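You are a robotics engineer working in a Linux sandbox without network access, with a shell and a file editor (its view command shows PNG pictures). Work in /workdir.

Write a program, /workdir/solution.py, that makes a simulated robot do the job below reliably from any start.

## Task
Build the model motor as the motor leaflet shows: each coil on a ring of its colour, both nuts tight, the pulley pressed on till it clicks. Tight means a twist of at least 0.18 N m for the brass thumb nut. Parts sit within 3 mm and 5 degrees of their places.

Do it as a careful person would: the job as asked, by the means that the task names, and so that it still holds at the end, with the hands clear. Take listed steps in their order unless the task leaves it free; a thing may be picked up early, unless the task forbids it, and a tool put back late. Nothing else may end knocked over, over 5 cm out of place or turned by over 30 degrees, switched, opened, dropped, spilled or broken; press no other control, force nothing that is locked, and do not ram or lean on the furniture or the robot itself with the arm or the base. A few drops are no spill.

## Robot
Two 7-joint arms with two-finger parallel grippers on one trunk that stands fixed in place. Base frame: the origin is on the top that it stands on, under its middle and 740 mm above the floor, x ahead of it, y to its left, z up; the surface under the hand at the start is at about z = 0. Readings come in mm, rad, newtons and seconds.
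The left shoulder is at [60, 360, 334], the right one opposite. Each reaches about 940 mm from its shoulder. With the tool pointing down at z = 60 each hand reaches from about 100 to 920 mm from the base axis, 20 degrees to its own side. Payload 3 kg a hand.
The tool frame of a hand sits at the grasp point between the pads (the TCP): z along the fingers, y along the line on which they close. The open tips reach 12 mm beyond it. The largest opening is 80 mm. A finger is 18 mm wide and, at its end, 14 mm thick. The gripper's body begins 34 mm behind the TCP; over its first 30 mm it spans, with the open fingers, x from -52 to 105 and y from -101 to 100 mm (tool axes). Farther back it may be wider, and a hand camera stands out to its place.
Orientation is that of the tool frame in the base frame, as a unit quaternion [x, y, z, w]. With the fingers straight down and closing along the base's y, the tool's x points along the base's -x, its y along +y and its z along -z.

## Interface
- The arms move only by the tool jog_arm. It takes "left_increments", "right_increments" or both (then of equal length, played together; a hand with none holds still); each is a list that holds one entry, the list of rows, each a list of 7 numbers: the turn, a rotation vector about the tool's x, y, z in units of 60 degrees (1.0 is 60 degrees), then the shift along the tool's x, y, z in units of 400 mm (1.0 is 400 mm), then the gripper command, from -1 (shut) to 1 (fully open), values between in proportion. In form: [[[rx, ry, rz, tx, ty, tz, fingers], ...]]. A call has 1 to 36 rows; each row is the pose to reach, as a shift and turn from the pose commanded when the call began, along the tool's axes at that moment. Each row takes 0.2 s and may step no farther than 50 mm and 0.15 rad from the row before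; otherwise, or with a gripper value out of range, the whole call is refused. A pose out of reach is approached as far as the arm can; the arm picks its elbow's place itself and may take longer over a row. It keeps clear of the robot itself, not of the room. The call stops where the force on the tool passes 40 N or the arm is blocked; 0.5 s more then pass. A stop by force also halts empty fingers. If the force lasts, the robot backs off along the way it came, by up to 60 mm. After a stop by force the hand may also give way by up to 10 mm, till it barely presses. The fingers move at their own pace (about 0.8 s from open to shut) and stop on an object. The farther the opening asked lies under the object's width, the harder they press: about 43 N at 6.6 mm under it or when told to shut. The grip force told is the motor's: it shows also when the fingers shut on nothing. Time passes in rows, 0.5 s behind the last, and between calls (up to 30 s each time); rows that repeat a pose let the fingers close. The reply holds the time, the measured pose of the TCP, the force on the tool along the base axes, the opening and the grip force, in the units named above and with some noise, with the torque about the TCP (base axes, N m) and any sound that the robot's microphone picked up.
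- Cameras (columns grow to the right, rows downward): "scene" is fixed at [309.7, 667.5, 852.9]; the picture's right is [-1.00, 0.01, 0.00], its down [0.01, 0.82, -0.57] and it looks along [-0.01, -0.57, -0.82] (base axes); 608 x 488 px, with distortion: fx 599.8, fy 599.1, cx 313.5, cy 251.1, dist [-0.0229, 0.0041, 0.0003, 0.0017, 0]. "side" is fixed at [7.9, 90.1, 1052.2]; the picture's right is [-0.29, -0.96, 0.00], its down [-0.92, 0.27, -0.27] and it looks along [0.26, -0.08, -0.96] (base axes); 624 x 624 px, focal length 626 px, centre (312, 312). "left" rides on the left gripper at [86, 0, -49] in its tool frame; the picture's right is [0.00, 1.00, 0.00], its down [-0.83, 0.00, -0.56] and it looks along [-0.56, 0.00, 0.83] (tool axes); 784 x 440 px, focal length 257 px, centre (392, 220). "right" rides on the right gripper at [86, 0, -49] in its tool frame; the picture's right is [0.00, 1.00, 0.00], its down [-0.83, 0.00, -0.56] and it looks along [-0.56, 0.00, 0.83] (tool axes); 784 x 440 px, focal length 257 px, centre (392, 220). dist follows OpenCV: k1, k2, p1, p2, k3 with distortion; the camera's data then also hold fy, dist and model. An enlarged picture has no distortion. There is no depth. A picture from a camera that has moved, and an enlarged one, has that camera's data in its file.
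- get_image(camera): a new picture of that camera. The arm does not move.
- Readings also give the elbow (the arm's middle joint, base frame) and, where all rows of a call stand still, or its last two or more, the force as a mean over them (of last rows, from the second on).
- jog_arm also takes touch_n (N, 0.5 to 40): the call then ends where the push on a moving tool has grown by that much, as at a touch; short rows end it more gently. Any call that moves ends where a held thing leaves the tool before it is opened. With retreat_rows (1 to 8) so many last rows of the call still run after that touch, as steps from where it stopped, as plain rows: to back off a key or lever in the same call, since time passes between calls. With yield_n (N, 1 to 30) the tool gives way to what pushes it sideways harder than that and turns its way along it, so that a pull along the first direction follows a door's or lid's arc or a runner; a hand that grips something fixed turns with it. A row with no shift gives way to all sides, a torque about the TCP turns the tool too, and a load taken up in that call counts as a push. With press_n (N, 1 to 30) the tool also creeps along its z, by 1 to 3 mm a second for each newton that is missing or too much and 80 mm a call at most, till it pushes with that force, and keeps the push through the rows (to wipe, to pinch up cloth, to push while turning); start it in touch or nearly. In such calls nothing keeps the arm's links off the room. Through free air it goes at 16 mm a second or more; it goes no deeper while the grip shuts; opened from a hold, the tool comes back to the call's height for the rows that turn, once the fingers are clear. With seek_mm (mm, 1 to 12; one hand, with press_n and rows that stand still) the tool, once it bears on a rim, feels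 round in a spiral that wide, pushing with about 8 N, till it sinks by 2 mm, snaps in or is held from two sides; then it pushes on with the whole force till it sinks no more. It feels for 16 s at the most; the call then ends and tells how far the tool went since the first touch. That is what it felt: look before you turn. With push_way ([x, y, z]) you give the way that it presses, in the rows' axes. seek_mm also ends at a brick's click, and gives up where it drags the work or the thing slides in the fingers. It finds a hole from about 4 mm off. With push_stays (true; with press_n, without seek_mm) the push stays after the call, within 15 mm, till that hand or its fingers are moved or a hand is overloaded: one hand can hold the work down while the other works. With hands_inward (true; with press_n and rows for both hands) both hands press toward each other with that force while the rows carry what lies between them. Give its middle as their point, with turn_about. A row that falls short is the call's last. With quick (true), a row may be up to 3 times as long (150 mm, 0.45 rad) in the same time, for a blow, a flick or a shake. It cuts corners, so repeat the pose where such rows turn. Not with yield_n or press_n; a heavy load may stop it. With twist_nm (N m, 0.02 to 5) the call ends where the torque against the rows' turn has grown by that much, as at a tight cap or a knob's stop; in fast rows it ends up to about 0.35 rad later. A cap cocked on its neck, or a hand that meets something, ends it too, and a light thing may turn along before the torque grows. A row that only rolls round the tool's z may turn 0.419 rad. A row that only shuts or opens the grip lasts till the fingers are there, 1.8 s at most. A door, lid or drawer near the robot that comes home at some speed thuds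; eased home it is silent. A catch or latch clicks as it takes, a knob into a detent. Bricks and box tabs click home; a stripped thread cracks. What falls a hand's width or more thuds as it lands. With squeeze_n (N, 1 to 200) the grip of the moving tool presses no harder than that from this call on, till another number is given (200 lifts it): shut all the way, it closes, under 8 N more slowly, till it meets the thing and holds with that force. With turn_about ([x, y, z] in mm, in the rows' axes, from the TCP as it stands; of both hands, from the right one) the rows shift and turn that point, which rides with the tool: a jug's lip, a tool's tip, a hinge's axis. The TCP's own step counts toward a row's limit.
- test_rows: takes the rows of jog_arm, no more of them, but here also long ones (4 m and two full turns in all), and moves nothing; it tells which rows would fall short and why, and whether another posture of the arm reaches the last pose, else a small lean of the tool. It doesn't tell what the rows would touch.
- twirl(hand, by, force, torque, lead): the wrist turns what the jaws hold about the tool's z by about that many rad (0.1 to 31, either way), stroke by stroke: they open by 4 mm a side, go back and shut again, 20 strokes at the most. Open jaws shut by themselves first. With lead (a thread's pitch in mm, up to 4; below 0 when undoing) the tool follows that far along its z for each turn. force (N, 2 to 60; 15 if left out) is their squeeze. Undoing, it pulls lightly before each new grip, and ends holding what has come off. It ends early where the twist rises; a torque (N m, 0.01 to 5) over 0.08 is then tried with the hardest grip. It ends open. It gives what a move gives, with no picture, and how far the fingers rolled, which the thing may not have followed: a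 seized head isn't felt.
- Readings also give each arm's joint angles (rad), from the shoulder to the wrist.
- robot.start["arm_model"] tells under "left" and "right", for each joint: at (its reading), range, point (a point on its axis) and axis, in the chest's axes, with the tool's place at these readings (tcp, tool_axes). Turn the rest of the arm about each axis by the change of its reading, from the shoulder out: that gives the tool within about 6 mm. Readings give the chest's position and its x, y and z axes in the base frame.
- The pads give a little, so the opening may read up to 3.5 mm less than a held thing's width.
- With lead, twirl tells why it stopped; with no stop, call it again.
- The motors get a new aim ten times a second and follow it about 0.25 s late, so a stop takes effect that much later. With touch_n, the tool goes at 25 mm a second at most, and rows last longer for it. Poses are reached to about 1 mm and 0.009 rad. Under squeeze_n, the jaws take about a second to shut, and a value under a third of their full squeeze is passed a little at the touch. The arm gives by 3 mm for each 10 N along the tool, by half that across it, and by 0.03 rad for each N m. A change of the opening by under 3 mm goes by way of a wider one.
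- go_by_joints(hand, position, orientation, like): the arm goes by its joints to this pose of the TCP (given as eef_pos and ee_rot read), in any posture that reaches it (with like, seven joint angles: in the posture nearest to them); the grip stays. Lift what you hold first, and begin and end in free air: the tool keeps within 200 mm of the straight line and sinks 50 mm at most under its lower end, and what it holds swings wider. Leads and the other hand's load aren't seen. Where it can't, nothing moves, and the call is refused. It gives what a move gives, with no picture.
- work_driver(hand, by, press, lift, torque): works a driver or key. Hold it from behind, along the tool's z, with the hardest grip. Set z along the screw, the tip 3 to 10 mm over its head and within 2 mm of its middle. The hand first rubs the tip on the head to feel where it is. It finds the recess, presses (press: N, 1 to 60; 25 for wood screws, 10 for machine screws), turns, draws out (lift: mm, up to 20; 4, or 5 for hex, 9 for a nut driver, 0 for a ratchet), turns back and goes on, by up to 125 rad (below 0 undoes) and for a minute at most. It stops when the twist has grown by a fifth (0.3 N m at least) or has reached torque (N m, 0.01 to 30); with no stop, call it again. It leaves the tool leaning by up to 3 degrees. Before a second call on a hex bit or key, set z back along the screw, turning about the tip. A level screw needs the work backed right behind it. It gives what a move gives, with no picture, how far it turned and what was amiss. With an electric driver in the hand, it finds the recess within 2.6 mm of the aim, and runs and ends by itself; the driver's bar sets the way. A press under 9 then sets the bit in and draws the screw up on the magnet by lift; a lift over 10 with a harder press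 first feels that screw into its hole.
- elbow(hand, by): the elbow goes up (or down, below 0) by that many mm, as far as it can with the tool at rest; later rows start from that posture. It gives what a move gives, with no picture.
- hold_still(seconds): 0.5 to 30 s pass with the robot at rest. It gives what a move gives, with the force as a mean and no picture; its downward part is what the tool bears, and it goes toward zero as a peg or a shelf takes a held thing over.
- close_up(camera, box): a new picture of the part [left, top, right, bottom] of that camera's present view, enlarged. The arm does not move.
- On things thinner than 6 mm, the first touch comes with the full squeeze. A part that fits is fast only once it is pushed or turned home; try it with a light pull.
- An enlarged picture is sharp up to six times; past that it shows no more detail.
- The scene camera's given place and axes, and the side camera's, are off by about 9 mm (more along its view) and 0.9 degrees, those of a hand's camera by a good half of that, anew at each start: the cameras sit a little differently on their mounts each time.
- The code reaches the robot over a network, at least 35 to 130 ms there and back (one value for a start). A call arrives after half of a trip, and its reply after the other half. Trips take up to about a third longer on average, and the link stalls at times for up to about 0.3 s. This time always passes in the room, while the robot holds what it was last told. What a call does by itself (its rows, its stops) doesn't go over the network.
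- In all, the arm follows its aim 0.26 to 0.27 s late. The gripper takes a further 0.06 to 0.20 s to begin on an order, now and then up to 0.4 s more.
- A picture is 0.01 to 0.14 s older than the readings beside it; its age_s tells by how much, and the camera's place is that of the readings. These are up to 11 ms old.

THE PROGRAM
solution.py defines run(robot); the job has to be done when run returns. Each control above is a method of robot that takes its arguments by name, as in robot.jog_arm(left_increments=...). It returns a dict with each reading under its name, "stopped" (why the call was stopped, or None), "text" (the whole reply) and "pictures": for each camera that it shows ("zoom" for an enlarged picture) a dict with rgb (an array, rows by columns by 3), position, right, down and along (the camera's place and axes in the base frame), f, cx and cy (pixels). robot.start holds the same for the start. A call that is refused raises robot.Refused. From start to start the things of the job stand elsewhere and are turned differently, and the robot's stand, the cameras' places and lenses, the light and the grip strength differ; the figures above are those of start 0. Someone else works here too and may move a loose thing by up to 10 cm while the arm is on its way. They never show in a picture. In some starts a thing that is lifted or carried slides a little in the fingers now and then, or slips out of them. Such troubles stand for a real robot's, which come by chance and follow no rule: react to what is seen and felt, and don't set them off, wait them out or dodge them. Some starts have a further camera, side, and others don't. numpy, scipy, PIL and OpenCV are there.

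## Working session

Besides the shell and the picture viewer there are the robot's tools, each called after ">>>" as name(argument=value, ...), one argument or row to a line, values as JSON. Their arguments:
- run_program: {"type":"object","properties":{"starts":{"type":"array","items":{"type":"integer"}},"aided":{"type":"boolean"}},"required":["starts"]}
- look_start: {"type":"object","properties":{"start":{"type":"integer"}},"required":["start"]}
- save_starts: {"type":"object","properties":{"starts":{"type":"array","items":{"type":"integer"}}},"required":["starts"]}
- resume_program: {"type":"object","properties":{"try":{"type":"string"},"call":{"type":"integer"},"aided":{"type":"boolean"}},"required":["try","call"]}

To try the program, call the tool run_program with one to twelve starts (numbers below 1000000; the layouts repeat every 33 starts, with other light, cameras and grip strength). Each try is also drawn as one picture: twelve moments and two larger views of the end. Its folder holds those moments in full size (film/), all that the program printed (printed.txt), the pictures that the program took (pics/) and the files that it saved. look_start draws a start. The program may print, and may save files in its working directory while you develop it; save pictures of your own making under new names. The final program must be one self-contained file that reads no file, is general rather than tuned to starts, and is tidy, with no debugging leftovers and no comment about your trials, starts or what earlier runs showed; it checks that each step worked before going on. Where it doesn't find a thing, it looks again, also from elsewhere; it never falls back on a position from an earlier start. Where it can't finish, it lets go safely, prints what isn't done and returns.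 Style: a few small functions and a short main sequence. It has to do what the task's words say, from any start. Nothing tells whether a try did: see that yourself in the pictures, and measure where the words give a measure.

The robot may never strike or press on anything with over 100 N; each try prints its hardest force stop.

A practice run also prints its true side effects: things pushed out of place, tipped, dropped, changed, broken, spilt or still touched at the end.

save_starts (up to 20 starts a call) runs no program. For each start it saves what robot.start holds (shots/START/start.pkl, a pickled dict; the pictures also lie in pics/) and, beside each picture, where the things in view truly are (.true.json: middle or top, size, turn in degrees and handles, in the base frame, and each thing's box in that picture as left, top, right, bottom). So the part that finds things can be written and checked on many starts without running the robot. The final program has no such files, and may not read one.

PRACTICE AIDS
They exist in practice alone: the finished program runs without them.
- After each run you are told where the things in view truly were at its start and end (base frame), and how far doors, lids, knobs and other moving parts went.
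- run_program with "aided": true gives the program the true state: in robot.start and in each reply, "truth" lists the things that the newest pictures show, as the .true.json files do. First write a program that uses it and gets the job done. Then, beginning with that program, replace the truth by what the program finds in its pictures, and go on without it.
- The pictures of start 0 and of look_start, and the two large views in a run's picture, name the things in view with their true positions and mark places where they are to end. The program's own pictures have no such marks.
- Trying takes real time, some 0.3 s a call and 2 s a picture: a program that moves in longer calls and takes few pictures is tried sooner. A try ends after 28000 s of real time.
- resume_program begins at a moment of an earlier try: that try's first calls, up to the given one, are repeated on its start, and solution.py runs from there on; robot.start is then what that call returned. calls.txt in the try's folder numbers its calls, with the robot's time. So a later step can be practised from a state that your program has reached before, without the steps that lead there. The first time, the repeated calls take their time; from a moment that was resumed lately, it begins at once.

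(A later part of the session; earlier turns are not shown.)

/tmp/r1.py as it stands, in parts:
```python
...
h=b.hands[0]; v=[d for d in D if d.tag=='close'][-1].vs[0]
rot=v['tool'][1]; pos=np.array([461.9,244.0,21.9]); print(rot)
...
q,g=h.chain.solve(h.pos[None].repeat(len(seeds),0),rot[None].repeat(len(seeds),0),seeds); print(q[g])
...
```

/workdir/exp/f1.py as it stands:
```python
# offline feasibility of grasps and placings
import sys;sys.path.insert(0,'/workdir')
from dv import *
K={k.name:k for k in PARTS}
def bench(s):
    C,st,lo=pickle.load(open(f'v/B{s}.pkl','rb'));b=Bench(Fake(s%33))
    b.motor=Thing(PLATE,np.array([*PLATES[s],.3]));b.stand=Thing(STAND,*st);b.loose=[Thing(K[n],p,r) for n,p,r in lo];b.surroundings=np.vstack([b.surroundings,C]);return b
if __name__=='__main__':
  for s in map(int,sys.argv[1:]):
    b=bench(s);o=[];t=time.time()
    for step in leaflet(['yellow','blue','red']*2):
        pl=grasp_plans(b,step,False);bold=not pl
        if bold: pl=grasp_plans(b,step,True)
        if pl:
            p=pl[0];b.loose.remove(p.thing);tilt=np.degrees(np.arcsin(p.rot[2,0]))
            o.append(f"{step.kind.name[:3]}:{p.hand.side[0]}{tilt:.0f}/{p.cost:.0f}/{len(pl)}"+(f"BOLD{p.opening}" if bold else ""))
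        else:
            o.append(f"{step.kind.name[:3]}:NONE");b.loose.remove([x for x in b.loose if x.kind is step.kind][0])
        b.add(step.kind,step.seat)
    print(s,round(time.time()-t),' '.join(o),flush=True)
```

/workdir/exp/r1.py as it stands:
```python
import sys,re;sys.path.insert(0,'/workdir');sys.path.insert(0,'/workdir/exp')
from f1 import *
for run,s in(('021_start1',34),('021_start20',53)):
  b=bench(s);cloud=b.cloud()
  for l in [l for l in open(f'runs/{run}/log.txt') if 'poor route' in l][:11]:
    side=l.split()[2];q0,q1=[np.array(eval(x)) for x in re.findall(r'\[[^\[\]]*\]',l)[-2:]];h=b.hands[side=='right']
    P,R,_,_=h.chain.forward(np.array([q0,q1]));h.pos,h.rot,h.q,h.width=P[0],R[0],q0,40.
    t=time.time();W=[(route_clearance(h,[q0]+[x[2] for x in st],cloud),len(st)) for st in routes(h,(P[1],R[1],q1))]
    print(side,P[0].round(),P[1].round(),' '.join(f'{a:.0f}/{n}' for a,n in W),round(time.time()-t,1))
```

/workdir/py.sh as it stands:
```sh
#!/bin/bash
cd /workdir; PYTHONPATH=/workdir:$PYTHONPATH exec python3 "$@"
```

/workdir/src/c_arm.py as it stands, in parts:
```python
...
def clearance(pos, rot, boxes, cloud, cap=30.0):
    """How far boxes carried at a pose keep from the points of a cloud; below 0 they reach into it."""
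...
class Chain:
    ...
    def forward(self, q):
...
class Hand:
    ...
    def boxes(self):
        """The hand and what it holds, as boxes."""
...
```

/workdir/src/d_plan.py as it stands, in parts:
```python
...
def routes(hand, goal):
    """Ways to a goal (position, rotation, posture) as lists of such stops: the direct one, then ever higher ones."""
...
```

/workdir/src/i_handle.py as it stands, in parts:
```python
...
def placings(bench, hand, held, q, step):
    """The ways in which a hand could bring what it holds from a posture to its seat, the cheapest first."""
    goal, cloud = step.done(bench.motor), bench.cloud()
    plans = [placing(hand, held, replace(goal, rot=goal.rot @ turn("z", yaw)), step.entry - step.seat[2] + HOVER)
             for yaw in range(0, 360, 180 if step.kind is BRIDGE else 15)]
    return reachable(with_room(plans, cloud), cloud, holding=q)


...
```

```bash
cd /workdir; cat >> /tmp/r1.py <<'E'
print('------')
for qq in q[g][:3]:
    h.q=qq
    p=placings(b,h,h.held,h.q,step)[0]; print('q',qq,'goal q',p.q,p.rot[:,2])
    stops=list(routes(h,(p.over,p.rot,p.q)))[1]
    way=[h.q]+[s[2] for s in stops]
    Q=np.linspace(way[0],way[1],9)
    P,R,J,_=h.chain.forward(Q)
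    print(way[1])
    for a,r in zip(P,R): print(a.round(),r[:,2],round(clearance(a,r,h.boxes(),cloud),1))
E
./py.sh /tmp/r1.py | awk '/------/,0'; grep -n "#920\|#930" runs/036_start265/log.txt | cut -c1-100; ls runs/036_start265/pics | tail -3; cat runs/036_start265/pics/978_zoom.json
```

```text
------
q [ 0.02  0.39 -0.07  2.46  1.28  1.1   0.32] goal q [ 1.19  0.54 -0.04  1.84 -0.35  1.72 -0.31] [ 0.    0.85 -0.53]
[ 0.58  0.59 -0.12  1.88  0.32  1.67  0.16]
[462. 244.  72.] [-0.08 -0.84 -0.53] 0.7
[461. 214.  79.] [-0.24 -0.82 -0.51] -11.0
[455. 188.  85.] [-0.39 -0.77 -0.51] -12.6
[447. 166.  91.] [-0.53 -0.68 -0.51] -17.9
[438. 149.  95.] [-0.66 -0.55 -0.51] -15.1
[429. 135. 100.] [-0.75 -0.41 -0.52] -16.1
[422. 126. 105.] [-0.82 -0.24 -0.53] -14.1
[417. 119. 110.] [-0.85 -0.06 -0.53] -16.3
[416. 113. 117.] [-0.84  0.12 -0.53] -12.0
q [ 1.81 -0.98 -2.04  2.57  0.18  0.48  1.02] goal q [ 1.19  0.54 -0.04  1.84 -0.35  1.72 -0.31] [ 0.    0.85 -0.53]
[ 2.16 -0.72 -2.18  2.42  0.41  0.84  0.76]
[462. 244.  72.] [-0.08 -0.84 -0.53] 0.7
[458. 240.  69.] [-0.12 -0.84 -0.53] -3.0
[455. 237.  68.] [-0.17 -0.83 -0.54] -6.4
[453. 233.  67.] [-0.21 -0.82 -0.54] -9.5
[451. 230.  68.] [-0.25 -0.81 -0.54] -9.4
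[450. 226.  70.] [-0.28 -0.79 -0.54] -11.0
[450. 221.  74.] [-0.31 -0.78 -0.54] -9.2
[450. 217.  78.] [-0.34 -0.77 -0.53] -8.9
[450. 211.  83.] [-0.37 -0.76 -0.53] -8.9
q [-0.79  0.51  0.73  2.49  1.02  0.8   0.46] goal q [ 1.19  0.54 -0.04  1.84 -0.35  1.72 -0.31] [ 0.    0.85 -0.53]
[-0.27  0.52  0.44  2.2   0.52  1.25  0.49]
[462. 244.  72.] [-0.08 -0.84 -0.53] 0.7
[462. 231.  76.] [-0.15 -0.84 -0.52] -9.4
[461. 219.  79.] [-0.23 -0.83 -0.51] -11.2
[459. 209.  82.] [-0.31 -0.8  -0.51] -13.0
[456. 200.  85.] [-0.39 -0.77 -0.51] -11.5
[452. 192.  87.] [-0.46 -0.72 -0.51] -17.8
[448. 186.  89.] [-0.54 -0.67 -0.52] -21.2
[443. 181.  92.] [-0.6  -0.6  -0.52] -18.1
[439. 178.  94.] [-0.66 -0.53 -0.53] -17.8
823:  #920 t1079.7 go_by_joints l   -> [461.3, 245.8, 72.1] F[1.2, 0.6, -0.4] T0.0 w37.6 g0.1 dq 0.0
833:  #930 t1088.8 go_by_joints l   -> [440.0, 140.5, 106.0] F[0.1, -1.8, -0.1] T-0.09 w0.2 g30.6 dq
969_left.png
978_zoom.json
978_zoom.png
{"position": [461.6, 241.8, 163.0], "right": [-0.9955, 0.0949, -0.0007], "down": [0.0872, 0.9109, -0.4034], "along": [-0.0376, -0.4016, -0.915], "f": 256.9, "cx": 392.0, "cy": 220.0, "age_s": 0.04}
```

```bash
cd /workdir; sed -n 148,232p runs/036_start265/log.txt | grep -v "get_image\|close_up" | cut -c1-230
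```

```text
  #215 t221.0 go_by_joints l   -> [298.2, -102.0, 113.4] F[0.6, 0.3, -0.4] T0.02 w34.4 g0.0 dq 0.03 
   plan left  tilt 15 cost 25 open 34.0 [ 298.9 -100.9    9. ] wrist 0
  #217 t223.7 jog_arm l [-12.9   0.   48.3] {'touch_n': 8} -> [299.2, -102.3, 63.8] F[-0.3, 1.2, -0.6] T-0.01 w34.4 g0.1  
   close look bush [0.4 1.3 0. ] 180 0.76
  #219 t225.2 jog_arm l [ 12.9   0.  -48.3]  -> [298.8, -101.7, 113.2] F[0.6, 0.8, -0.9] T-0.02 w34.4 g0.1  
  #221 t228.9 go_by_joints l   -> [168.8, -194.6, 105.6] F[0.9, -0.3, -0.2] T-0.01 w34.4 g0.0 dq 0.02 
   plan left  tilt -15 cost 259 open 34.0 [ 164.2 -193.9   11.7] wrist 0
  #223 t231.6 jog_arm l [12.9  0.  48.3] {'touch_n': 8} -> [169.4, -194.1, 56.0] F[-0.1, -0.7, 0.5] T-0.01 w34.4 g0.0  
   close look bush [-0.1  0.6 -0. ] 90 0.81
  #225 t232.9 go_by_joints l   -> [168.8, -194.2, 41.2] F[0.0, -0.3, 0.9] T0.01 w34.4 g0.1 dq 0.04 
  #226 t234.5 jog_arm l [ 6.5  0.  24.1] {'touch_n': 8} -> [169.4, -194.1, 16.1] F[0.4, -0.2, 0.3] T0.02 w34.4 g0.1  
  #227 t235.5 jog_arm l [0. 0. 0.] {'squeeze_n': 200} -> [169.5, -194.1, 15.8] F[0.8, 0.6, 0.4] T0.01 w22.8 g39.5  
  #228 t236.7 jog_arm l [ -3.9   0.  -14.5] {'touch_n': 8} -> [168.8, -194.1, 31.1] F[0.2, 0.0, -0.1] T0.02 w22.8 g40.4  
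  #229 t238.7 jog_arm l [-19.4   0.  -72.4]  -> [169.0, -193.1, 105.6] F[-0.3, 0.2, -0.1] T-0.02 w0.3 g29.6  ['stopped in row 4 (left hand): the held thing left the tool; the commanded pose is now the measured one']
TROUBLE it slipped out of the fingers 
  #230 t239.7 jog_arm l [0. 0. 0.] {'squeeze_n': 200} -> [169.0, -193.1, 105.5] F[0.5, -0.5, 0.5] T-0.01 w10.0 g0.0  ['heard: thud, thud']
  #231 t242.9 jog_arm l [-16.7   0.  -62.2] {'touch_n': 15} -> [168.9, -193.0, 170.3] F[-0.5, 0.1, 0.8] T0.01 w10.0 g0.0  
  #233 t244.5 jog_arm l [0. 0. 0.] {'squeeze_n': 200} -> [168.9, -193.0, 170.0] F[0.9, 0.3, 0.2] T0.0 w79.9 g0.0  
  #234 t247.2 go_by_joints l   -> [339.9, 16.2, 391.3] F[-0.3, -0.9, -1.4] T-0.03 w79.9 g0.2 dq 0.17 
  #239 t248.8 go_by_joints l   -> [420.6, 115.9, 391.5] F[-0.7, 0.5, -0.2] T-0.02 w79.9 g0.0 dq 0.04 
  #244 t250.8 go_by_joints l   -> [299.5, 215.8, 391.5] F[0.1, 0.4, -0.1] T-0.05 w79.9 g0.0 dq 0.02 
  #249 t252.7 go_by_joints l   -> [379.8, 316.3, 391.5] F[0.5, -0.1, 0.5] T0.02 w79.9 g0.0 dq 0.01 
  #254 t254.4 go_by_joints l   -> [449.9, 416.8, 391.6] F[0.2, 0.5, 0.4] T-0.01 w79.9 g0.0 dq 0.01 
  #258 t256.7 go_by_joints l   -> [338.7, 617.1, 386.5] F[0.0, 0.6, -0.8] T0.01 w79.9 g0.0 dq 0.02 
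  #259 t258.7 go_by_joints l   -> [150.0, 749.9, 379.7] F[-0.1, -0.1, -0.2] T-0.01 w79.9 g0.1 dq 0.01 
  #261 t261.1 go_by_joints r   -> [320.9, -545.6, 386.2] F[0.1, -0.4, 0.9] T0.03 w80.0 g0.1 dq 0.01 
  #262 t263.4 go_by_joints r   -> [379.9, -315.3, 391.4] F[-0.1, 0.7, -0.5] T0.03 w80.0 g0.0 dq 0.01 
  #267 t265.3 go_by_joints r   -> [300.0, -215.6, 391.5] F[0.6, 0.0, 0.1] T-0.05 w80.0 g0.0 dq 0.02 
  #272 t267.3 go_by_joints r   -> [419.9, -115.7, 391.5] F[0.3, 0.2, 0.6] T0.0 w80.0 g0.0 dq 0.01 
  #277 t269.7 go_by_joints r   -> [340.0, -16.7, 391.4] F[-1.1, -0.1, -0.3] T-0.01 w80.0 g0.1 dq 0.17 
  #282 t285.8 go_by_joints r   -> [337.4, -1.7, 264.6] F[-0.5, 0.0, -0.4] T0.02 w80.0 g0.0 dq 0.09 
  #283 t287.4 go_by_joints r   -> [336.0, 13.1, 138.2] F[0.5, -0.2, -0.2] T-0.01 w80.0 g0.1 dq 0.04 
  #287 t290.1 go_by_joints r   -> [340.4, 38.5, 137.4] F[1.1, -0.3, 1.1] T0.03 w80.0 g0.0 dq 0.05 
   motor [315.1  30.4  -0.1] [-0.2 -0.  -0.1] -0.01 0.76
   sits [ 0.8 -0.5 -0.6] 0.5 0.08 0.11
  #290 t293.2 go_by_joints r   -> [416.9, -196.2, 198.1] F[-0.1, 0.2, 0.2] T0.01 w80.0 g0.0 dq 0.02 
  #291 t295.8 go_by_joints r   -> [460.5, -432.1, 258.6] F[0.4, -0.3, 0.7] T0.0 w80.0 g0.0 dq 0.02 
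  #292 t297.5 go_by_joints r   -> [335.9, -621.8, 319.7] F[-0.8, 0.7, -0.2] T-0.02 w80.0 g0.0 dq 0.01 
  #293 t300.1 go_by_joints r   -> [150.0, -750.2, 380.0] F[0.1, 0.1, 1.1] T-0.01 w80.0 g0.1 dq 0.01 
  #294 test l other posture 23 row 8: the arm would meet the robot's body
  #295 t301.4 jog_arm l [0. 0. 0.] {'squeeze_n': 200} -> [150.1, 750.1, 380.3] F[0.0, 0.2, 0.4] T0.0 w33.7 g0.0  
  #296 t303.4 go_by_joints l   -> [347.3, 610.6, 313.5] F[-0.4, -0.3, -0.7] T0.02 w33.7 g0.1 dq 0.02 
  #297 t305.1 go_by_joints l   -> [474.1, 402.3, 247.4] F[0.4, 0.0, 0.4] T0.01 w33.7 g0.2 dq 0.01 
  #298 t307.1 go_by_joints l   -> [386.8, 150.3, 180.2] F[0.1, -0.8, 0.7] T0.03 w33.7 g0.0 dq 0.03 
  #299 t309.6 go_by_joints l   -> [299.7, -100.8, 113.5] F[0.1, 0.6, 0.4] T0.0 w33.7 g0.1 dq 0.03 
   plan left  tilt 15 cost 25 open 34.0 [ 299.5 -101.     9. ] wrist 0
  #301 t313.0 jog_arm l [-12.9   0.   48.3] {'touch_n': 8} -> [299.6, -102.2, 62.8] F[-0.7, 0.8, -0.1] T-0.06 w33.7 g0.1  
   close look bush [-0.4  1.1  0. ] 180 0.75
  #303 t314.5 jog_arm l [ 12.9   0.  -48.3]  -> [299.6, -101.0, 113.7] F[-0.5, -0.7, 0.2] T-0.02 w33.7 g0.1  
  #305 t316.0 go_by_joints l   -> [370.1, -101.1, 113.7] F[0.2, -0.6, -0.7] T0.04 w33.7 g0.1 dq 0.01 
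  #306 t319.4 go_by_joints l   -> [369.9, -101.6, 110.3] F[-0.1, 0.0, -0.2] T-0.01 w33.7 g0.0 dq 0.01 
  #307 t322.0 go_by_joints l   -> [370.2, -101.2, 106.7] F[0.9, -0.3, 0.2] T0.02 w33.7 g0.1 dq 0.03 
  #308 t323.0 go_by_joints l   -> [297.8, -100.7, 106.6] F[-0.2, 0.6, -0.1] T0.0 w33.7 g0.2 dq 0.02 
   plan left  tilt -30 cost 503 open 33.0 [299.  -99.9   9. ] wrist 0
  #310 t325.7 jog_arm l [25.   0.  43.3] {'touch_n': 8} -> [298.5, -101.0, 56.3] F[-0.2, 0.8, 0.8] T-0.04 w33.7 g0.1  
   close look bush [ 0.6  0.2 -0. ] 180 0.62
  #312 t327.0 go_by_joints l   -> [299.0, -101.1, 41.9] F[0.3, -0.2, -1.5] T-0.02 w33.7 g0.0 dq 0.04 
  #313 t328.6 jog_arm l [12.5  0.  21.7] {'touch_n': 8} -> [299.4, -100.9, 27.3] F[-0.8, -0.2, 1.3] T0.01 w33.7 g0.0  ['stopped in row 3 (left hand): TOUCH']
TROUBLE the hand did not get all the way 
  #314 t329.6 jog_arm l [0. 0. 0.] {'squeeze_n': 200} -> [299.7, -101.7, 28.5] F[2.8, -1.8, 2.0] T-0.02 w43.3 g0.2  
  #315 t335.9 jog_arm l [ -71.3    0.  -123.6] {'touch_n': 15} -> [298.6, -101.3, 169.5] F[-0.9, 0.0, -0.5] T0.0 w43.4 g0.1  
```

```bash
cd /workdir; grep -v '^  #' runs/036_start253/log.txt | cut -c1-200 | awk '/===== rotor/,0'; grep -v '^  #' runs/036_start253/log.txt | cut -c1-200 | head -12
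```

```text
===== rotor 498 wall 06:11:20
   poor route right [ 243.  -456.3   90.7] [  38.2 -628.1  172.8] [] [-1.68, 0.23, 1.44, 2.86, 2.4, -0.34, 0.74] [-1.64, -0.01, -0.07, 2.56, 0.09, 1.42, 0.07]
   poor route right [ 243.  -456.3   90.7] [  37.2 -627.5  172.8] [] [-1.68, 0.23, 1.44, 2.86, 2.4, -0.34, 0.74] [-1.7, -0.06, -0.19, 2.64, 0.34, 1.36, 0.26]
   poor route right [ 243.  -456.3   90.7] [  36.8 -627.1  172.8] [] [-1.68, 0.23, 1.44, 2.86, 2.4, -0.34, 0.74] [-2.01, -0.12, 0.04, 2.71, 0.49, 1.31, 0.33]
   poor route right [ 243.  -456.3   90.7] [  39.3 -628.1  172.8] [] [-1.68, 0.23, 1.44, 2.86, 2.4, -0.34, 0.74] [-1.57, -0.02, 0.04, 2.57, -0.17, 1.41, -0.12]
   poor route right [ 243.  -456.3   90.7] [  40.3 -627.5  172.8] [] [-1.68, 0.23, 1.44, 2.86, 2.4, -0.34, 0.74] [-1.5, -0.1, 0.14, 2.68, -0.42, 1.32, -0.31]
   poor route right [ 243.  -456.3   90.7] [  36.5 -625.9  172.8] [] [-1.68, 0.23, 1.44, 2.86, 2.4, -0.34, 0.74] [-1.99, -0.28, -0.1, 2.9, 0.76, 1.14, 0.51]
   poor route right [ 243.  -456.3   90.7] [  38.4 -627.4  173.4] [] [-1.68, 0.23, 1.44, 2.86, 2.4, -0.34, 0.74] [-1.65, -0.24, -0.05, 2.76, 0.06, 1.14, 0.1]
   poor route right [ 243.  -456.3   90.7] [  37.7 -627.   173.4] [] [-1.68, 0.23, 1.44, 2.86, 2.4, -0.34, 0.74] [-1.67, -0.3, -0.15, 2.82, 0.25, 1.08, 0.38]
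   poor route right [ 243.  -456.3   90.7] [  39.2 -627.4  173.4] [] [-1.68, 0.23, 1.44, 2.86, 2.4, -0.34, 0.74] [-1.59, -0.25, 0.02, 2.77, -0.14, 1.13, -0.17]
   poor route right [ 243.  -456.3   90.7] [  37.5 -626.7  173.4] [] [-1.68, 0.23, 1.44, 2.86, 2.4, -0.34, 0.74] [-1.99, -0.34, 0.14, 2.87, 0.46, 1.06, 0.44]
   poor route right [ 243.  -456.3   90.7] [  39.8 -627.   173.4] [] [-1.68, 0.23, 1.44, 2.86, 2.4, -0.34, 0.74] [-1.55, -0.32, 0.09, 2.85, -0.34, 1.05, -0.45]
   poor route right [ 243.  -456.3   90.7] [  38.  -627.2  173.4] [] [-1.68, 0.23, 1.44, 2.86, 2.4, -0.34, 0.74] [-1.64, -0.26, -0.12, 2.79, 0.15, 1.12, -2.9]
   poor route right [ 243.  -456.3   90.7] [  37.5 -626.7  173.4] [] [-1.68, 0.23, 1.44, 2.86, 2.4, -0.34, 0.74] [-1.78, -0.34, -0.08, 2.87, 0.38, 1.03, -2.64]
   poor route right [ 243.  -456.3   90.7] [  38.8 -627.4  173.4] [] [-1.68, 0.23, 1.44, 2.86, 2.4, -0.34, 0.74] [-1.6, -0.24, -0.03, 2.76, -0.04, 1.15, -3.17]
   poor route right [ 243.  -456.3   90.7] [  40.1 -626.7  173.4] [] [-1.68, 0.23, 1.44, 2.86, 2.4, -0.34, 0.74] [-2.57, -1.35, 1.49, 2.85, 0.89, 1.32, 1.5]
   poor route right [ 243.  -456.3   90.7] [  39.5 -627.2  173.4] [] [-1.68, 0.23, 1.44, 2.86, 2.4, -0.34, 0.74] [-1.49, -0.28, -0.02, 2.8, -0.26, 1.11, -3.43]
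   poor route right [ 243.  -456.3   90.7] [  39.8 -627.   173.4] [] [-1.68, 0.23, 1.44, 2.86, 2.4, -0.34, 0.74] [-0.31, -0.77, -1.21, 2.78, -0.9, 1.47, -3.1]
   poor route right [ 243.  -456.3   90.7] [  37.3 -625.9  173.4] [] [-1.68, 0.23, 1.44, 2.86, 2.4, -0.34, 0.74] [-2.14, -0.48, 0.26, 2.99, 0.76, 0.97, 0.67]
   poor route right [ 243.  -456.3   90.7] [  39.4 -625.6  173.7] [847, 847, 847, 847, 847, 847, 847, 847, 847, 847, 847, 847] [-1.68, 0.23, 1.44, 2.86, 2.4, -0.34, 0.74] [-1.09, -0.11, -0.2, 2.71, 2.
   plan right  tilt -15 cost 85 open 18.0 [  39.  -625.8   50.8] wrist 1
   close look rotor [-0.  -0.1 -0.1] 0 0.72
   poor route right [  40.3 -624.1  173.8] [ 266.2 -415.3  136.5] [] [-1.1, -0.11, -0.19, 2.72, 2.58, -0.54, -1.33] [-0.37, 0.0, 0.51, 2.78, 2.65, -0.52, -0.71]
   poor route right [  40.3 -624.1  173.8] [ 265.1 -419.2  136.5] [] [-1.1, -0.11, -0.19, 2.72, 2.58, -0.54, -1.33] [-2.1, 0.45, 1.71, 2.77, 2.75, -0.5, 1.83]
   RETREAT right [  40.3 -624.1  173.8] [ 146.2 -573.1  117.8] True
   poor route right [ 146.6 -572.8  117.9] [ 266.2 -415.3  136.5] [] [-1.33, 0.06, 0.56, 2.78, 2.5, -0.44, -0.3] [-0.37, 0.0, 0.51, 2.78, 2.65, -0.52, -0.71]
   poor route right [ 146.6 -572.8  117.9] [ 265.1 -419.2  136.5] [] [-1.33, 0.06, 0.56, 2.78, 2.5, -0.44, -0.3] [-2.1, 0.45, 1.71, 2.77, 2.75, -0.5, 1.83]
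   RETREAT right [ 146.6 -572.8  117.9] [ 243.  -456.3   90.7] False
   in hand [-49.2  -0.7  -2. ] [  0.4 -33.8   0. ] [0.0, 0.12, 0.62] at [-29.4  -0.5  80.4]
   motor [ 260.7 -419.1   -0.2] [-5.  -1.8  0. ] -2.29 -0.03
TROUBLE the base plate is not where it was 
   poor route right [ 263.1 -414.6  136. ] [  82.8 -658.6  166.1] [] [-0.57, 0.01, 0.71, 2.78, 2.66, -0.52, -0.72] [-0.45, -0.21, -0.81, 2.72, 2.5, -0.39, 0.87]
   poor route right [ 263.1 -414.6  136. ] [  80.9 -658.   166.1] [] [-0.57, 0.01, 0.71, 2.78, 2.66, -0.52, -0.72] [-0.59, -0.09, -0.6, 2.68, 2.52, -0.45, 1.45]
   poor route right [ 263.1 -414.6  136. ] [ 295.3 -171.2  166.1] [] [-0.57, 0.01, 0.71, 2.78, 2.66, -0.52, -0.72] [-1.17, 0.39, 2.01, 2.71, 2.4, -0.44, 0.44]
   poor route right [ 263.1 -414.6  136. ] [ 296.7 -172.8  166.1] [51, 51, 23] [-0.57, 0.01, 0.71, 2.78, 2.66, -0.52, -0.72] [1.73, -0.2, -0.81, 2.71, 2.48, -0.4, 0.97]
   close look rotor [-1.6 -1.5 -1.6] 0 0.74
   plan left  tilt 0 cost 9 open 18.0 [ 291.  -176.1   50.3] wrist 0
   close look rotor [ 0.6 -1.3  0.8] 0 0.73
   RETREAT left [ 290.9 -176.8  174.2] [392.9 102.1 225.3] True
   close look rotor [-0.3 -0.9 -0.5] 0 0.75
   plan left  tilt 15 cost 9 open 18.0 [491.6 -83.1  51.5] wrist 0
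   close look rotor [-0.6 -0.1 -0.1] 0 0.78
   in hand [ 0.9 -1.1  0.3] [-0.1  0.4 -0. ] [0.75, 0.75, 0.75] at [-21.   -1.2  82.4]
   motor [ 311.  -374.7   -0.2] [-1.  -0.3  0. ] 2.14 0.74
   depth [ 0.2 -0.2 -0.9]
   motor [ 311.4 -374.7   -0.1] [0.4 0.  0.1] 2.1 0.76
   sits [ 0.4 -0.5 -0.1] 0.1 0.76 0.76
===== spacer 684 wall 06:17:40
   poor route left [ 311.9 -373.   143.7] [150. 750. 380.] [73] [1.13, 1.2, 0.14, 0.63, 0.09, 1.46, 0.96] [-1.3, -0.49, -0.04, 2.44, -0.02, 1.19, -0.02]
   plan right  tilt 30 cost 20 open 26.0 [ 348.8 -631.8   50. ] wrist 0
   close look spacer [-0.3 -0.  -0. ] 0 0.68
   in hand [-0.2 -0.7  0.3] [-0.2 -0.4 -0.1] [0.63, 0.61, 0.62] at [-25.2  -0.7  45.1]
   motor [ 311.5 -374.3   -0.1] [ 0.1  0.4 -0. ] 2.2 0.78
   depth [-0.1  0.5 -0.2]
   motor [ 311.4 -374.1   -0.2] [-0.1  0.2 -0.1] 2.28 0.74
   sits [-0.  -0.   0.1] 0.2 0.37 0.38
TROUBLE it is not on its seat 
   motor [ 311.  -374.7   -0.1] [-0.4 -0.6  0. ] 2.2 0.71
   sits [0.4 0.4 0.5] 0.5 0.62 0.62
===== spacer 792 wall 06:20:15
   plan right  tilt 30 cost 19 open 25.0 [ 224.2 -761.5   50. ] wrist 0
   close look spacer [-0.6  0.2 -0. ] 0 0.59
   in hand [-0.4 -0.8 -0.2] [-0.1 -0.5 -0.1] [0.66, 0.61, 0.65] at [-24.3  -0.8  44.9]
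   motor [ 311.1 -374.2   -0.1] [0.1 0.5 0. ] 2.29 0.77
   depth [ 0.5 -0.5 78.7]
   SEEK depth [-0.6 -0.9 -0. ]
   motor [ 311.  -374.2   -0.1] [-0.2  0.  -0. ] 2.2 0.73
   sits [-0.2 -0.6  0.1] 0.2 0.38 0.32
TROUBLE it is not on its seat 
   motor [ 311.6 -373.7   -0. ] [0.4 0.1 0. ] 2.18 0.67
   sits [-0.3 -1.2  0.3] 0.7 0.47 0.53
===== bridge 907 wall 06:23:14
   plan left  tilt 0 cost 17 open 42.0 [ 395.6 -230.6    5. ] wrist 0
   close look bridge [ 0.3 -0.5  0. ] 0 0.82
   in hand [-0.7 -0.3  0.5] [-0.  -0.1  0.1] [0.76, 0.77, 0.62] at [-26.3  -0.3  13.3]
   motor [ 311.1 -374.6   -0.1] [-0.5 -0.9 -0. ] 2.17 0.85
   depth [-0.7 -0.2 -0.3]
   motor [ 311.1 -375.    -0.1] [-0.  -0.5 -0. ] 2.18 0.75
   sits [-0.5  0.3  0.1] 0.2 0.79 0.79
===== bush 937 wall 06:24:15
TROUBLE it is not to be seen 
   motor [ 311.1 -374.6    0. ] [ 0.3 -0.7  0.1] 2.1 0.69
   sits [ 0.1  0.1 -0.4] 0.3 0.15 0.11
TROUBLE it is not to be seen 
   motor [ 311.2 -374.5    0.1] [-0.2 -0.5  0.1] 2.12 0.71
   sits [ 0.3  0.1 -0.3] 0.2 0.12 0.17
TROUBLE it is not to be seen 
cpu 314.960971122 wall 06:26:52
begin wall 05:53:12
   RETREAT left [ 305.9 -404.6  141.6] [ 337.7 -242.   171.8] True
   RETREAT left [ 337.  -242.1  171.8] [369.  -80.  201.4] True
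survey 14 [] [array([ 0.4,  0.3, -2.6]), array([ 2.2,  0.4, -4.8])]
===== bush 138 wall 05:57:51
   plan right  tilt 15 cost 52 open 34.0 [ 368.9 -432.6    9. ] wrist 0
   close look bush [-0.   0.4  0. ] 0 0.73
   in hand [ 1.  -0.7  0.2] [-0.   0.7 -0. ] [0.72, 0.71, 0.72] at [-3.9 -0.7 22.8]
   motor [ 265.1 -420.5   -0.2] [ 0.1 -0.2 -0.1] 0.05 0.73
   depth [0.3 0.8 8.3]
   SEEK depth [-0.6  1.   0.4]
   motor [ 264.9 -420.5   -0.2] [-0.2 -0.  -0. ] 0.11 0.77
```

```bash
cd /workdir; cat src/g_find.py; cat src/e_see.py
```

```text
# ---------------------------------------------------------------- seeing: finding things

# From which hue to which, and the least saturation.
TINTS = {"red": (-14, 11, 0.35), "orange": (12, 24, 0.5), "bronze": (20, 34, 0.58), "wood": (26, 38, 0.38),
         "yellow": (33, 60, 0.38), "green": (120, 147, 0.38), "blue": (214, 240, 0.3), "copper": (8, 30, 0.4)}
SURE = 0.48  # the score from which a thing counts as seen


def tinted(hsv, tint):
    low, high, least = TINTS[tint]
    return ((hsv[..., 0] - low) % 360 < high - low) & (hsv[..., 1] > least) & (hsv[..., 2] > 0.06)


def colours(view, points):
    columns, rows = view.project(points[view.shows(points)]).round().astype(int).T
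    return view.hsv[rows, columns]


def likely(kind, view, places):
    """Those places that are in view and have the tints of a kind about them."""
    lift = min(0.8 * kind.shape.height, 45 if kind is ROTOR else SLAB_TOP) * UP
    places = places[view.inside(view.project(places + lift))]
    for tint in kind.tints:
        if len(places):
            side = int(2 * kind.reach / view.pixel(places.mean(0) + lift)) + 1
            near = cv2.blur(tinted(view.hsv, tint).astype(np.float32), (side, side))
            places = places[map_coordinates(near, view.project(places + lift).T[::-1], order=0) > kind.share]
    return places


def resting(kind, tilts):
    """The ways in which a kind can lie on a level surface at some tilts, with its middle over the origin."""
    poses = []
    for tilt in tilts:
        step = 6 if kind.shape.blocks else 15 if tilt % 180 else 360
        for yaw in range(0, 180 if kind.reversible else 360, step):
            thing = Thing(kind, np.zeros(3), turn("z", yaw) @ turn("x", tilt))
            poses.append(thing.moved(-np.r_[thing.middle[:2], thing.skin[:, 2].min()]))
    return poses


def best(things):
    return max(things, key=lambda thing: thing.score)


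def nearest(views, thing, count):
    return sorted(views, key=lambda view: gap(view.eye, thing.pos))[:count]


def apart(things, least):
    """The best things, without those that lie near a better one."""
    kept = []
    for thing in sorted(things, key=lambda thing: -thing.score):
        if all(gap(thing.middle, other.middle) > least for other in kept):
            kept.append(thing)
    return kept


def guesses(poses, view, places, size, screens):
    """The poses and places at which a thing's outline follows a view's edges best."""
    side = max(view.eye[2] / 7, 25)
    patches = np.unique(places // [side, side, 5], axis=0, return_inverse=True)[1].ravel()
    for patch in np.unique(patches):
        own = places[patches == patch]
        scores = np.array([agreement(pose.moved(own.mean(0)), view, own - own.mean(0), size, screens)[0]
                           for pose in poses])
        while scores.max() > 0.22:
            pose, place = np.unravel_index(scores.argmax(), scores.shape)
            yield replace(poses[pose].moved(own[place]), score=scores.max())
            scores[:, gap(own, own[place]) < 20] = 0


def overlap(thing, view):
    """How well a thing covers the patch of its tint, from 0 to 1."""
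    points = grid(thing.middle, thing.kind.reach + 9, max(1.2, thing.kind.reach / 20))
    points = points[view.shows(points) & (gap(points, thing.middle) < thing.kind.reach + 9)]
    covered, hsv = behind(points + 50 * unit(points - view.eye), view.eye, thing), colours(view, points)
    patch = tinted(hsv, thing.kind.tints[0])
    if patch.sum() < 20:
        return 0.0
    patch |= tinted(hsv, "copper") & (thing.shape is BOBBIN)
    return (covered & patch).sum() / (covered | patch).sum()


def scales(thing, views, size):
    """Pixel sizes to fit at, from size down to the finest that the views give."""
    finest = max(0.3, min(view.pixel(thing.middle) for view in views))
    return [*np.geomspace(max(size, finest), finest, 4), finest]


def settled(thing, views, size, screens=()):
    """A resting thing, fitted to views from a guess that is good to about size."""
    loose = thing.kind is ROTOR or thing.kind is BRIDGE and thing.axis[2] < 0.999
    thing = fit(thing, views, [8, 8, 0.1 + 3 * loose, 0.1 * loose, 0.1 * loose, 0.2], scales(thing, views, size),
                screens=screens)
    if thing.kind.small or thing.kind is STAND:
        thing.score = (thing.score + np.mean([overlap(thing, view) for view in views])) / 2
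    return thing


def placed(thing, view, shifts, screens=()):
    """A thing at that one of some shifts at which its outline follows a view's edges best."""
    scores = agreement(thing, view, shifts, 1.0, screens)[0]
    return replace(thing.moved(shifts[scores.argmax()]), score=scores.max())


def examined(kind, place, views, screens):
    """The small thing that lies within about 10 mm of a place, in the resting pose that suits the views best."""
    rough = [placed(pose.moved(place), views[0], grid(np.zeros(3), 10, 1), screens) for pose in resting(kind, kind.tilts)]
    for pose in rough:
        pose.score += overlap(pose, views[0]) + (abs(pose.axis[2]) > 0.9)
    return best(settled(pose, views, 1.2, screens) for pose in sorted(rough, key=lambda pose: -pose.score)[:5])


def search(kind, views, places, count=1, screens=()):
    """The things of a kind that views show at some places, the best first; places lie on a grid of 2 mm."""
    size, found = 2.0 if kind.small or kind is SPACER else 4.0, []
    places = places[~((places - places[:1])[:, :2].round() % size).any(1)]
    for tilt in kind.tilts[:1 if kind.small else None]:
        poses, rough = resting(kind, [tilt]), []
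        for view in views:
            own = places[abs(places[:, 1] - view.eye[1]) < (110 if len(views) > 4 else np.inf)]
            rough += guesses(poses, view, likely(kind, view, own), size, screens)
        for thing in apart(rough, max(10, kind.reach / 2))[:6 + 2 * count if kind.tints else 30]:
            own = nearest([view for view in views if view.shows(thing.middle[None])[0]], thing, 6)
            own = [view for view in own if view.hand is own[0].hand][:3]
            if own:
                found.append(examined(kind, thing.pos, own, screens) if kind.small else settled(thing, own, size, screens))
        found = apart([thing for thing in found if thing.score > SURE], 15)
        if sum(thing.score > SURE + 0.15 for thing in found) >= count:
            break
    return found


def calibrate(plate, views, size):
    """Fits the mount of one hand's camera, and the plate's place, to its views of the plate."""
    hand, gone = views[0].hand, np.r_[np.zeros(6), views[0].hand.mount]
    for size in np.geomspace(size, 0.35, 9):
        rows = []
        for view in views:
            points, offsets, weights, pull = misfits(plate, view, size)
            rows.append(np.c_[pull, np.cross(points - plate.pos, pull), -pull @ view.axes,
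                              -np.cross(points - view.eye, pull) @ view.axes, offsets, weights])
        rows = np.vstack(rows)
        change = robust_step(rows[:, :12], rows[:, 12], rows[:, 13], [50, 50, 0, 0, 0, 0.2] + [4] * 3 + [0.008] * 3, gone)
        gone = gone + change
        plate, hand.mount = replace(plate, pos=plate.pos + change[:3], rot=spin(change[3:6]) @ plate.rot), gone[6:]
    return fit(plate, views, np.zeros(6), [0.35])


# ---------------------------------------------------------------- seeing: outlines against edges

FAINT = 0.05  # the contrast of an edge that counts half


class View:
    """A picture from a hand's camera."""

    def __init__(self, picture, hand):
        self.hand, self.rgb, self.f = hand, np.ascontiguousarray(picture["rgb"], np.uint8), picture["f"]
        self.centre = np.array([picture["cx"], picture["cy"]]) - 0.5
        self.place = np.array(picture["position"], float)
        self.given = Rotation.from_matrix(np.transpose([picture[k] for k in ("right", "down", "along")])).as_matrix()
        self.tool, self.fingers = (hand.pos, hand.rot), [corners[:6] for corners in hand_boxes(hand.width)]
        self.fields = {}

    @property
    def eye(self):
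        return self.place + self.given @ self.hand.mount[:3]

    @property
    def axes(self):
        return self.given @ spin(self.hand.mount[3:])

    @cached_property
    def hsv(self):
        return cv2.cvtColor((self.rgb / self.hand.white).astype(np.float32) / 255, cv2.COLOR_RGB2HSV)

    def project(self, points):
        local = (points - self.eye) @ self.axes
        return self.centre + self.f * local[..., :2] / np.maximum(local[..., 2:], 1)

    def rays(self, pixels):
        flat = (pixels - self.centre) / self.f
        return np.concatenate([flat, np.ones_like(flat[..., :1])], -1) @ self.axes.T

    def inside(self, pixels):
        return ((pixels > 3) & (pixels < np.array(self.rgb.shape[1::-1]) - 4)).all(-1)

    def shows(self, points):
        """Which points are in the picture and not behind the fingers."""
        pos, rot = self.tool
        return self.inside(self.project(points)) & ~behind_boxes((points - pos) @ rot, (self.eye - pos) @ rot,
                                                                 *self.fingers)

    def clear(self):
        """The picture's pixels that the fingers leave free."""
        mask = np.ones(self.rgb.shape[:2], np.uint8)
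        for low, high in zip(*self.fingers):
            corners = np.array(list(product(*zip(low - 3, high + 3)))) @ self.tool[1].T + self.tool[0]
            cv2.fillConvexPoly(mask, cv2.convexHull(self.project(corners).astype(np.int32)), 0)
        return mask

    def pixel(self, point):
        """The size of a pixel at a point."""
        return max((point - self.eye) @ self.axes[:, 2], 1) / self.f

    def shrink(self, point, size):
        """The factor by which to shrink the picture for pixels of about that size at a point."""
        return 2 ** (np.clip(round(2 * np.log2(size / self.pixel(point))), 0, 8) / 2)

    def edges(self, shrink):
        """Each pixel's contrast, and the contrast times the cosine and the sine of twice its direction."""
        if shrink not in self.fields:
            image = cv2.resize(self.rgb, None, fx=1 / shrink, fy=1 / shrink, interpolation=cv2.INTER_AREA)
            image = cv2.GaussianBlur(image.astype(np.float32), (0, 0), 0.6)
            logs = np.log(image + 25)
            logs -= 0.7 * logs.mean(2, keepdims=True)  # colour counts more than shade
            x, y = (cv2.Scharr(logs, -1, *way) / 10 for way in ((1, 0), (0, 1)))
            xx, yy, xy = (x * x).sum(2), (y * y).sum(2), (x * y).sum(2)
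            strength = np.sqrt(xx + yy) + 1e-6
            self.fields[shrink] = np.dstack([strength, (xx - yy) / strength, 2 * xy / strength])
        return self.fields[shrink]

    def across(self, pixels, normals, shrink):
        """The contrast at pixels, and how much of it runs along the normals (from -1 to 1)."""
        field = sample(self.edges(shrink), (pixels + 0.5) / shrink - 0.5)
        x, y = normals[..., 0], normals[..., 1]
        return field[..., 0], (field[..., 1] * (x * x - y * y) + field[..., 2] * 2 * x * y) / (field[..., 0] + 1e-9)


def white_of(views):
    """A camera's colour cast, from the bright, pale surfaces that it saw."""
    pixels = np.vstack([view.rgb[::8, ::8].reshape(-1, 3) for view in views]) + 1.0
    pixels = pixels[pixels.max(1) < 250]
    pale = pixels[pixels.min(1) > np.percentile(pixels.min(1), 65)]
    return np.median(pale / pale.mean(1, keepdims=True), 0)


def sample(image, pixels):
    return cv2.remap(image, pixels.astype(np.float32), None, cv2.INTER_LINEAR)


def behind_boxes(points, eye, low, high):
    a, b = ((bound - points[:, None]) / (eye - points + 1e-9)[:, None] for bound in (low, high))
    return (np.maximum(np.minimum(a, b).max(2), 0) < np.minimum(np.maximum(a, b).min(2), 1)).any(1)


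def behind(points, eye, thing):
    """Which points a thing hides from an eye."""
    points, eye = (points - thing.pos) @ thing.rot, (eye - thing.pos) @ thing.rot
    hidden = np.zeros(len(points), bool)
    if thing.shape.rods:
        rods, way = np.array(thing.shape.rods, float), (eye - points + 1e-9)[:, None]
        off, flat = points[:, None, :2] - rods[:, :2], (way[..., :2] ** 2).sum(2)
        middle = -(off * way[..., :2]).sum(2) / flat
        half = np.sqrt(np.maximum(middle ** 2 - ((off ** 2).sum(2) - (rods[:, 2] - 0.1) ** 2) / flat, 0))
        a, b = ((z - points[:, 2:]) / way[..., 2] for z in (rods[:, 3] + 0.1, rods[:, 4] - 0.1))
        enter, leave = np.maximum(middle - half, np.minimum(a, b)), np.minimum(middle + half, np.maximum(a, b))
        hidden |= (np.maximum(enter, 0) < np.minimum(leave, 1)).any(1)
    for x, y, bottom, top in thing.shape.blocks:
        hidden |= behind_boxes(points, eye, np.array([[-x, -y, bottom]]) + 0.1, np.array([[x, y, top]]) - 0.1)
    return hidden


def outline(thing, view, screens=()):
    """The edges that a thing should show in a view: their points, their normals in the picture, their lengths there."""
    eye, parts = (view.eye - thing.pos) @ thing.rot, [thing.shape.rims]
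    for x, y, radius, bottom, top in thing.shape.rods:
        bearing, reach = np.arctan2(eye[1] - y, eye[0] - x), gap(eye, np.array([x, y, 0]))
        for side in (-1, 1) if reach > radius and top - bottom > 4 else ():
            t = bearing + side * np.arccos(radius / reach)
            foot = x + radius * np.cos(t), y + radius * np.sin(t)
            parts.append(line((*foot, bottom), (*foot, top)))
    edges = np.vstack(parts)
    points, stretches = thing.at(edges[:, :3]), edges[:, 3:] @ thing.rot.T
    seen, raised = view.shows(points), points + 1.5 * unit(view.eye - points)
    for screen in (thing, *screens):
        seen &= ~behind(raised, view.eye, screen)
    along = view.project(points[seen] + stretches[seen] / 2) - view.project(points[seen] - stretches[seen] / 2)
    return points[seen], unit(along)[:, ::-1] * [1, -1], np.linalg.norm(along, axis=1)


def agreement(thing, view, shifts, size, screens=()):
    """For each shift of a thing, how well a view's edges follow its outline; and the outline's length in mm."""
    points, normals, lengths = outline(thing, view, screens)
    if len(points) < 8:
        return np.zeros(len(shifts)), 0.0
    contrast, along = view.across(view.project(points + shifts[:, None]), normals, view.shrink(thing.middle, size))
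    return (along * contrast / (contrast + FAINT)) @ lengths / lengths.sum(), lengths.sum() * view.pixel(thing.middle)


def misfits(thing, view, size, screens=()):
    """For the outline's points: how far off the nearest edge is (pixels), its weight, and the pull per mm of a shift."""
    points, normals, lengths = outline(thing, view, screens)
    if len(points) < 8:
        return np.zeros((0, 3)), np.zeros(0), np.zeros(0), np.zeros((0, 3))
    shrink, pixels, steps = view.shrink(thing.middle, size), view.project(points), np.arange(-3, 3.1, 0.5)
    contrast, along = view.across(pixels[:, None] + steps[:, None] * shrink * normals[:, None], normals[:, None], shrink)
    profile = gaussian_filter1d(contrast * np.maximum(along, 0), 1.0, axis=1, mode="nearest")
    before, here, after = profile[:, :-2], profile[:, 1:-1], profile[:, 2:]
    merit = (here > before) * (here >= after) * here / (here + FAINT) * np.exp(-steps[1:-1] ** 2 / 8)
    best = np.arange(len(points)), merit.argmax(1)
    offsets = steps[1:-1][best[1]] + 0.25 * (before - after)[best] / ((before - 2 * here + after)[best] - 1e-9)
    slope = np.c_[normals, -((pixels - view.centre) / view.f * normals).sum(1)] @ view.axes.T
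    pull = slope * view.f / shrink / ((points - view.eye) @ view.axes[:, 2:])
    return points, np.clip(offsets, -3, 3), merit[best] * np.minimum(lengths / shrink / 3, 1), pull


def robust_step(jacobian, offsets, weights, give, gone):
    """The change that best removes offsets, where each unknown may give so much and has gone so far already."""
    change, stiffness = np.zeros(len(give)), 1 / (np.asarray(give, float) + 1e-6) ** 2
    for spread in (1.5, 0.8, 0.5, 0.4):
        weighted = jacobian.T * weights / (1 + ((offsets - jacobian @ change) / spread) ** 2)
        change = np.linalg.solve(weighted @ jacobian + np.diag(stiffness), weighted @ offsets - stiffness * gone)
    return change


def fit(thing, views, give, sizes, axes=np.eye(3), screens=()):
    """A thing moved onto the views' edges; give is how far it may shift along and turn about the axes (mm, rad)."""
    thing, gone = replace(thing), np.zeros(6)
    for size in sizes:
        points, offsets, weights, pull = map(np.concatenate, zip(*[misfits(thing, v, size, screens) for v in views]))
        middle = thing.middle
        jacobian = np.c_[pull @ axes, np.cross(points - middle, pull) @ axes]
        change = robust_step(jacobian, offsets, weights, give, gone)
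        gone, twist = gone + change, spin(axes @ change[3:])
        thing.pos, thing.rot = middle + axes @ change[:3] + twist @ (thing.pos - middle), twist @ thing.rot
    scores, lengths = np.transpose([np.hstack(agreement(thing, v, np.zeros((1, 3)), sizes[-1], screens)) for v in views])
    thing.score = scores @ lengths / (lengths.sum() + 10)
    return thing
```

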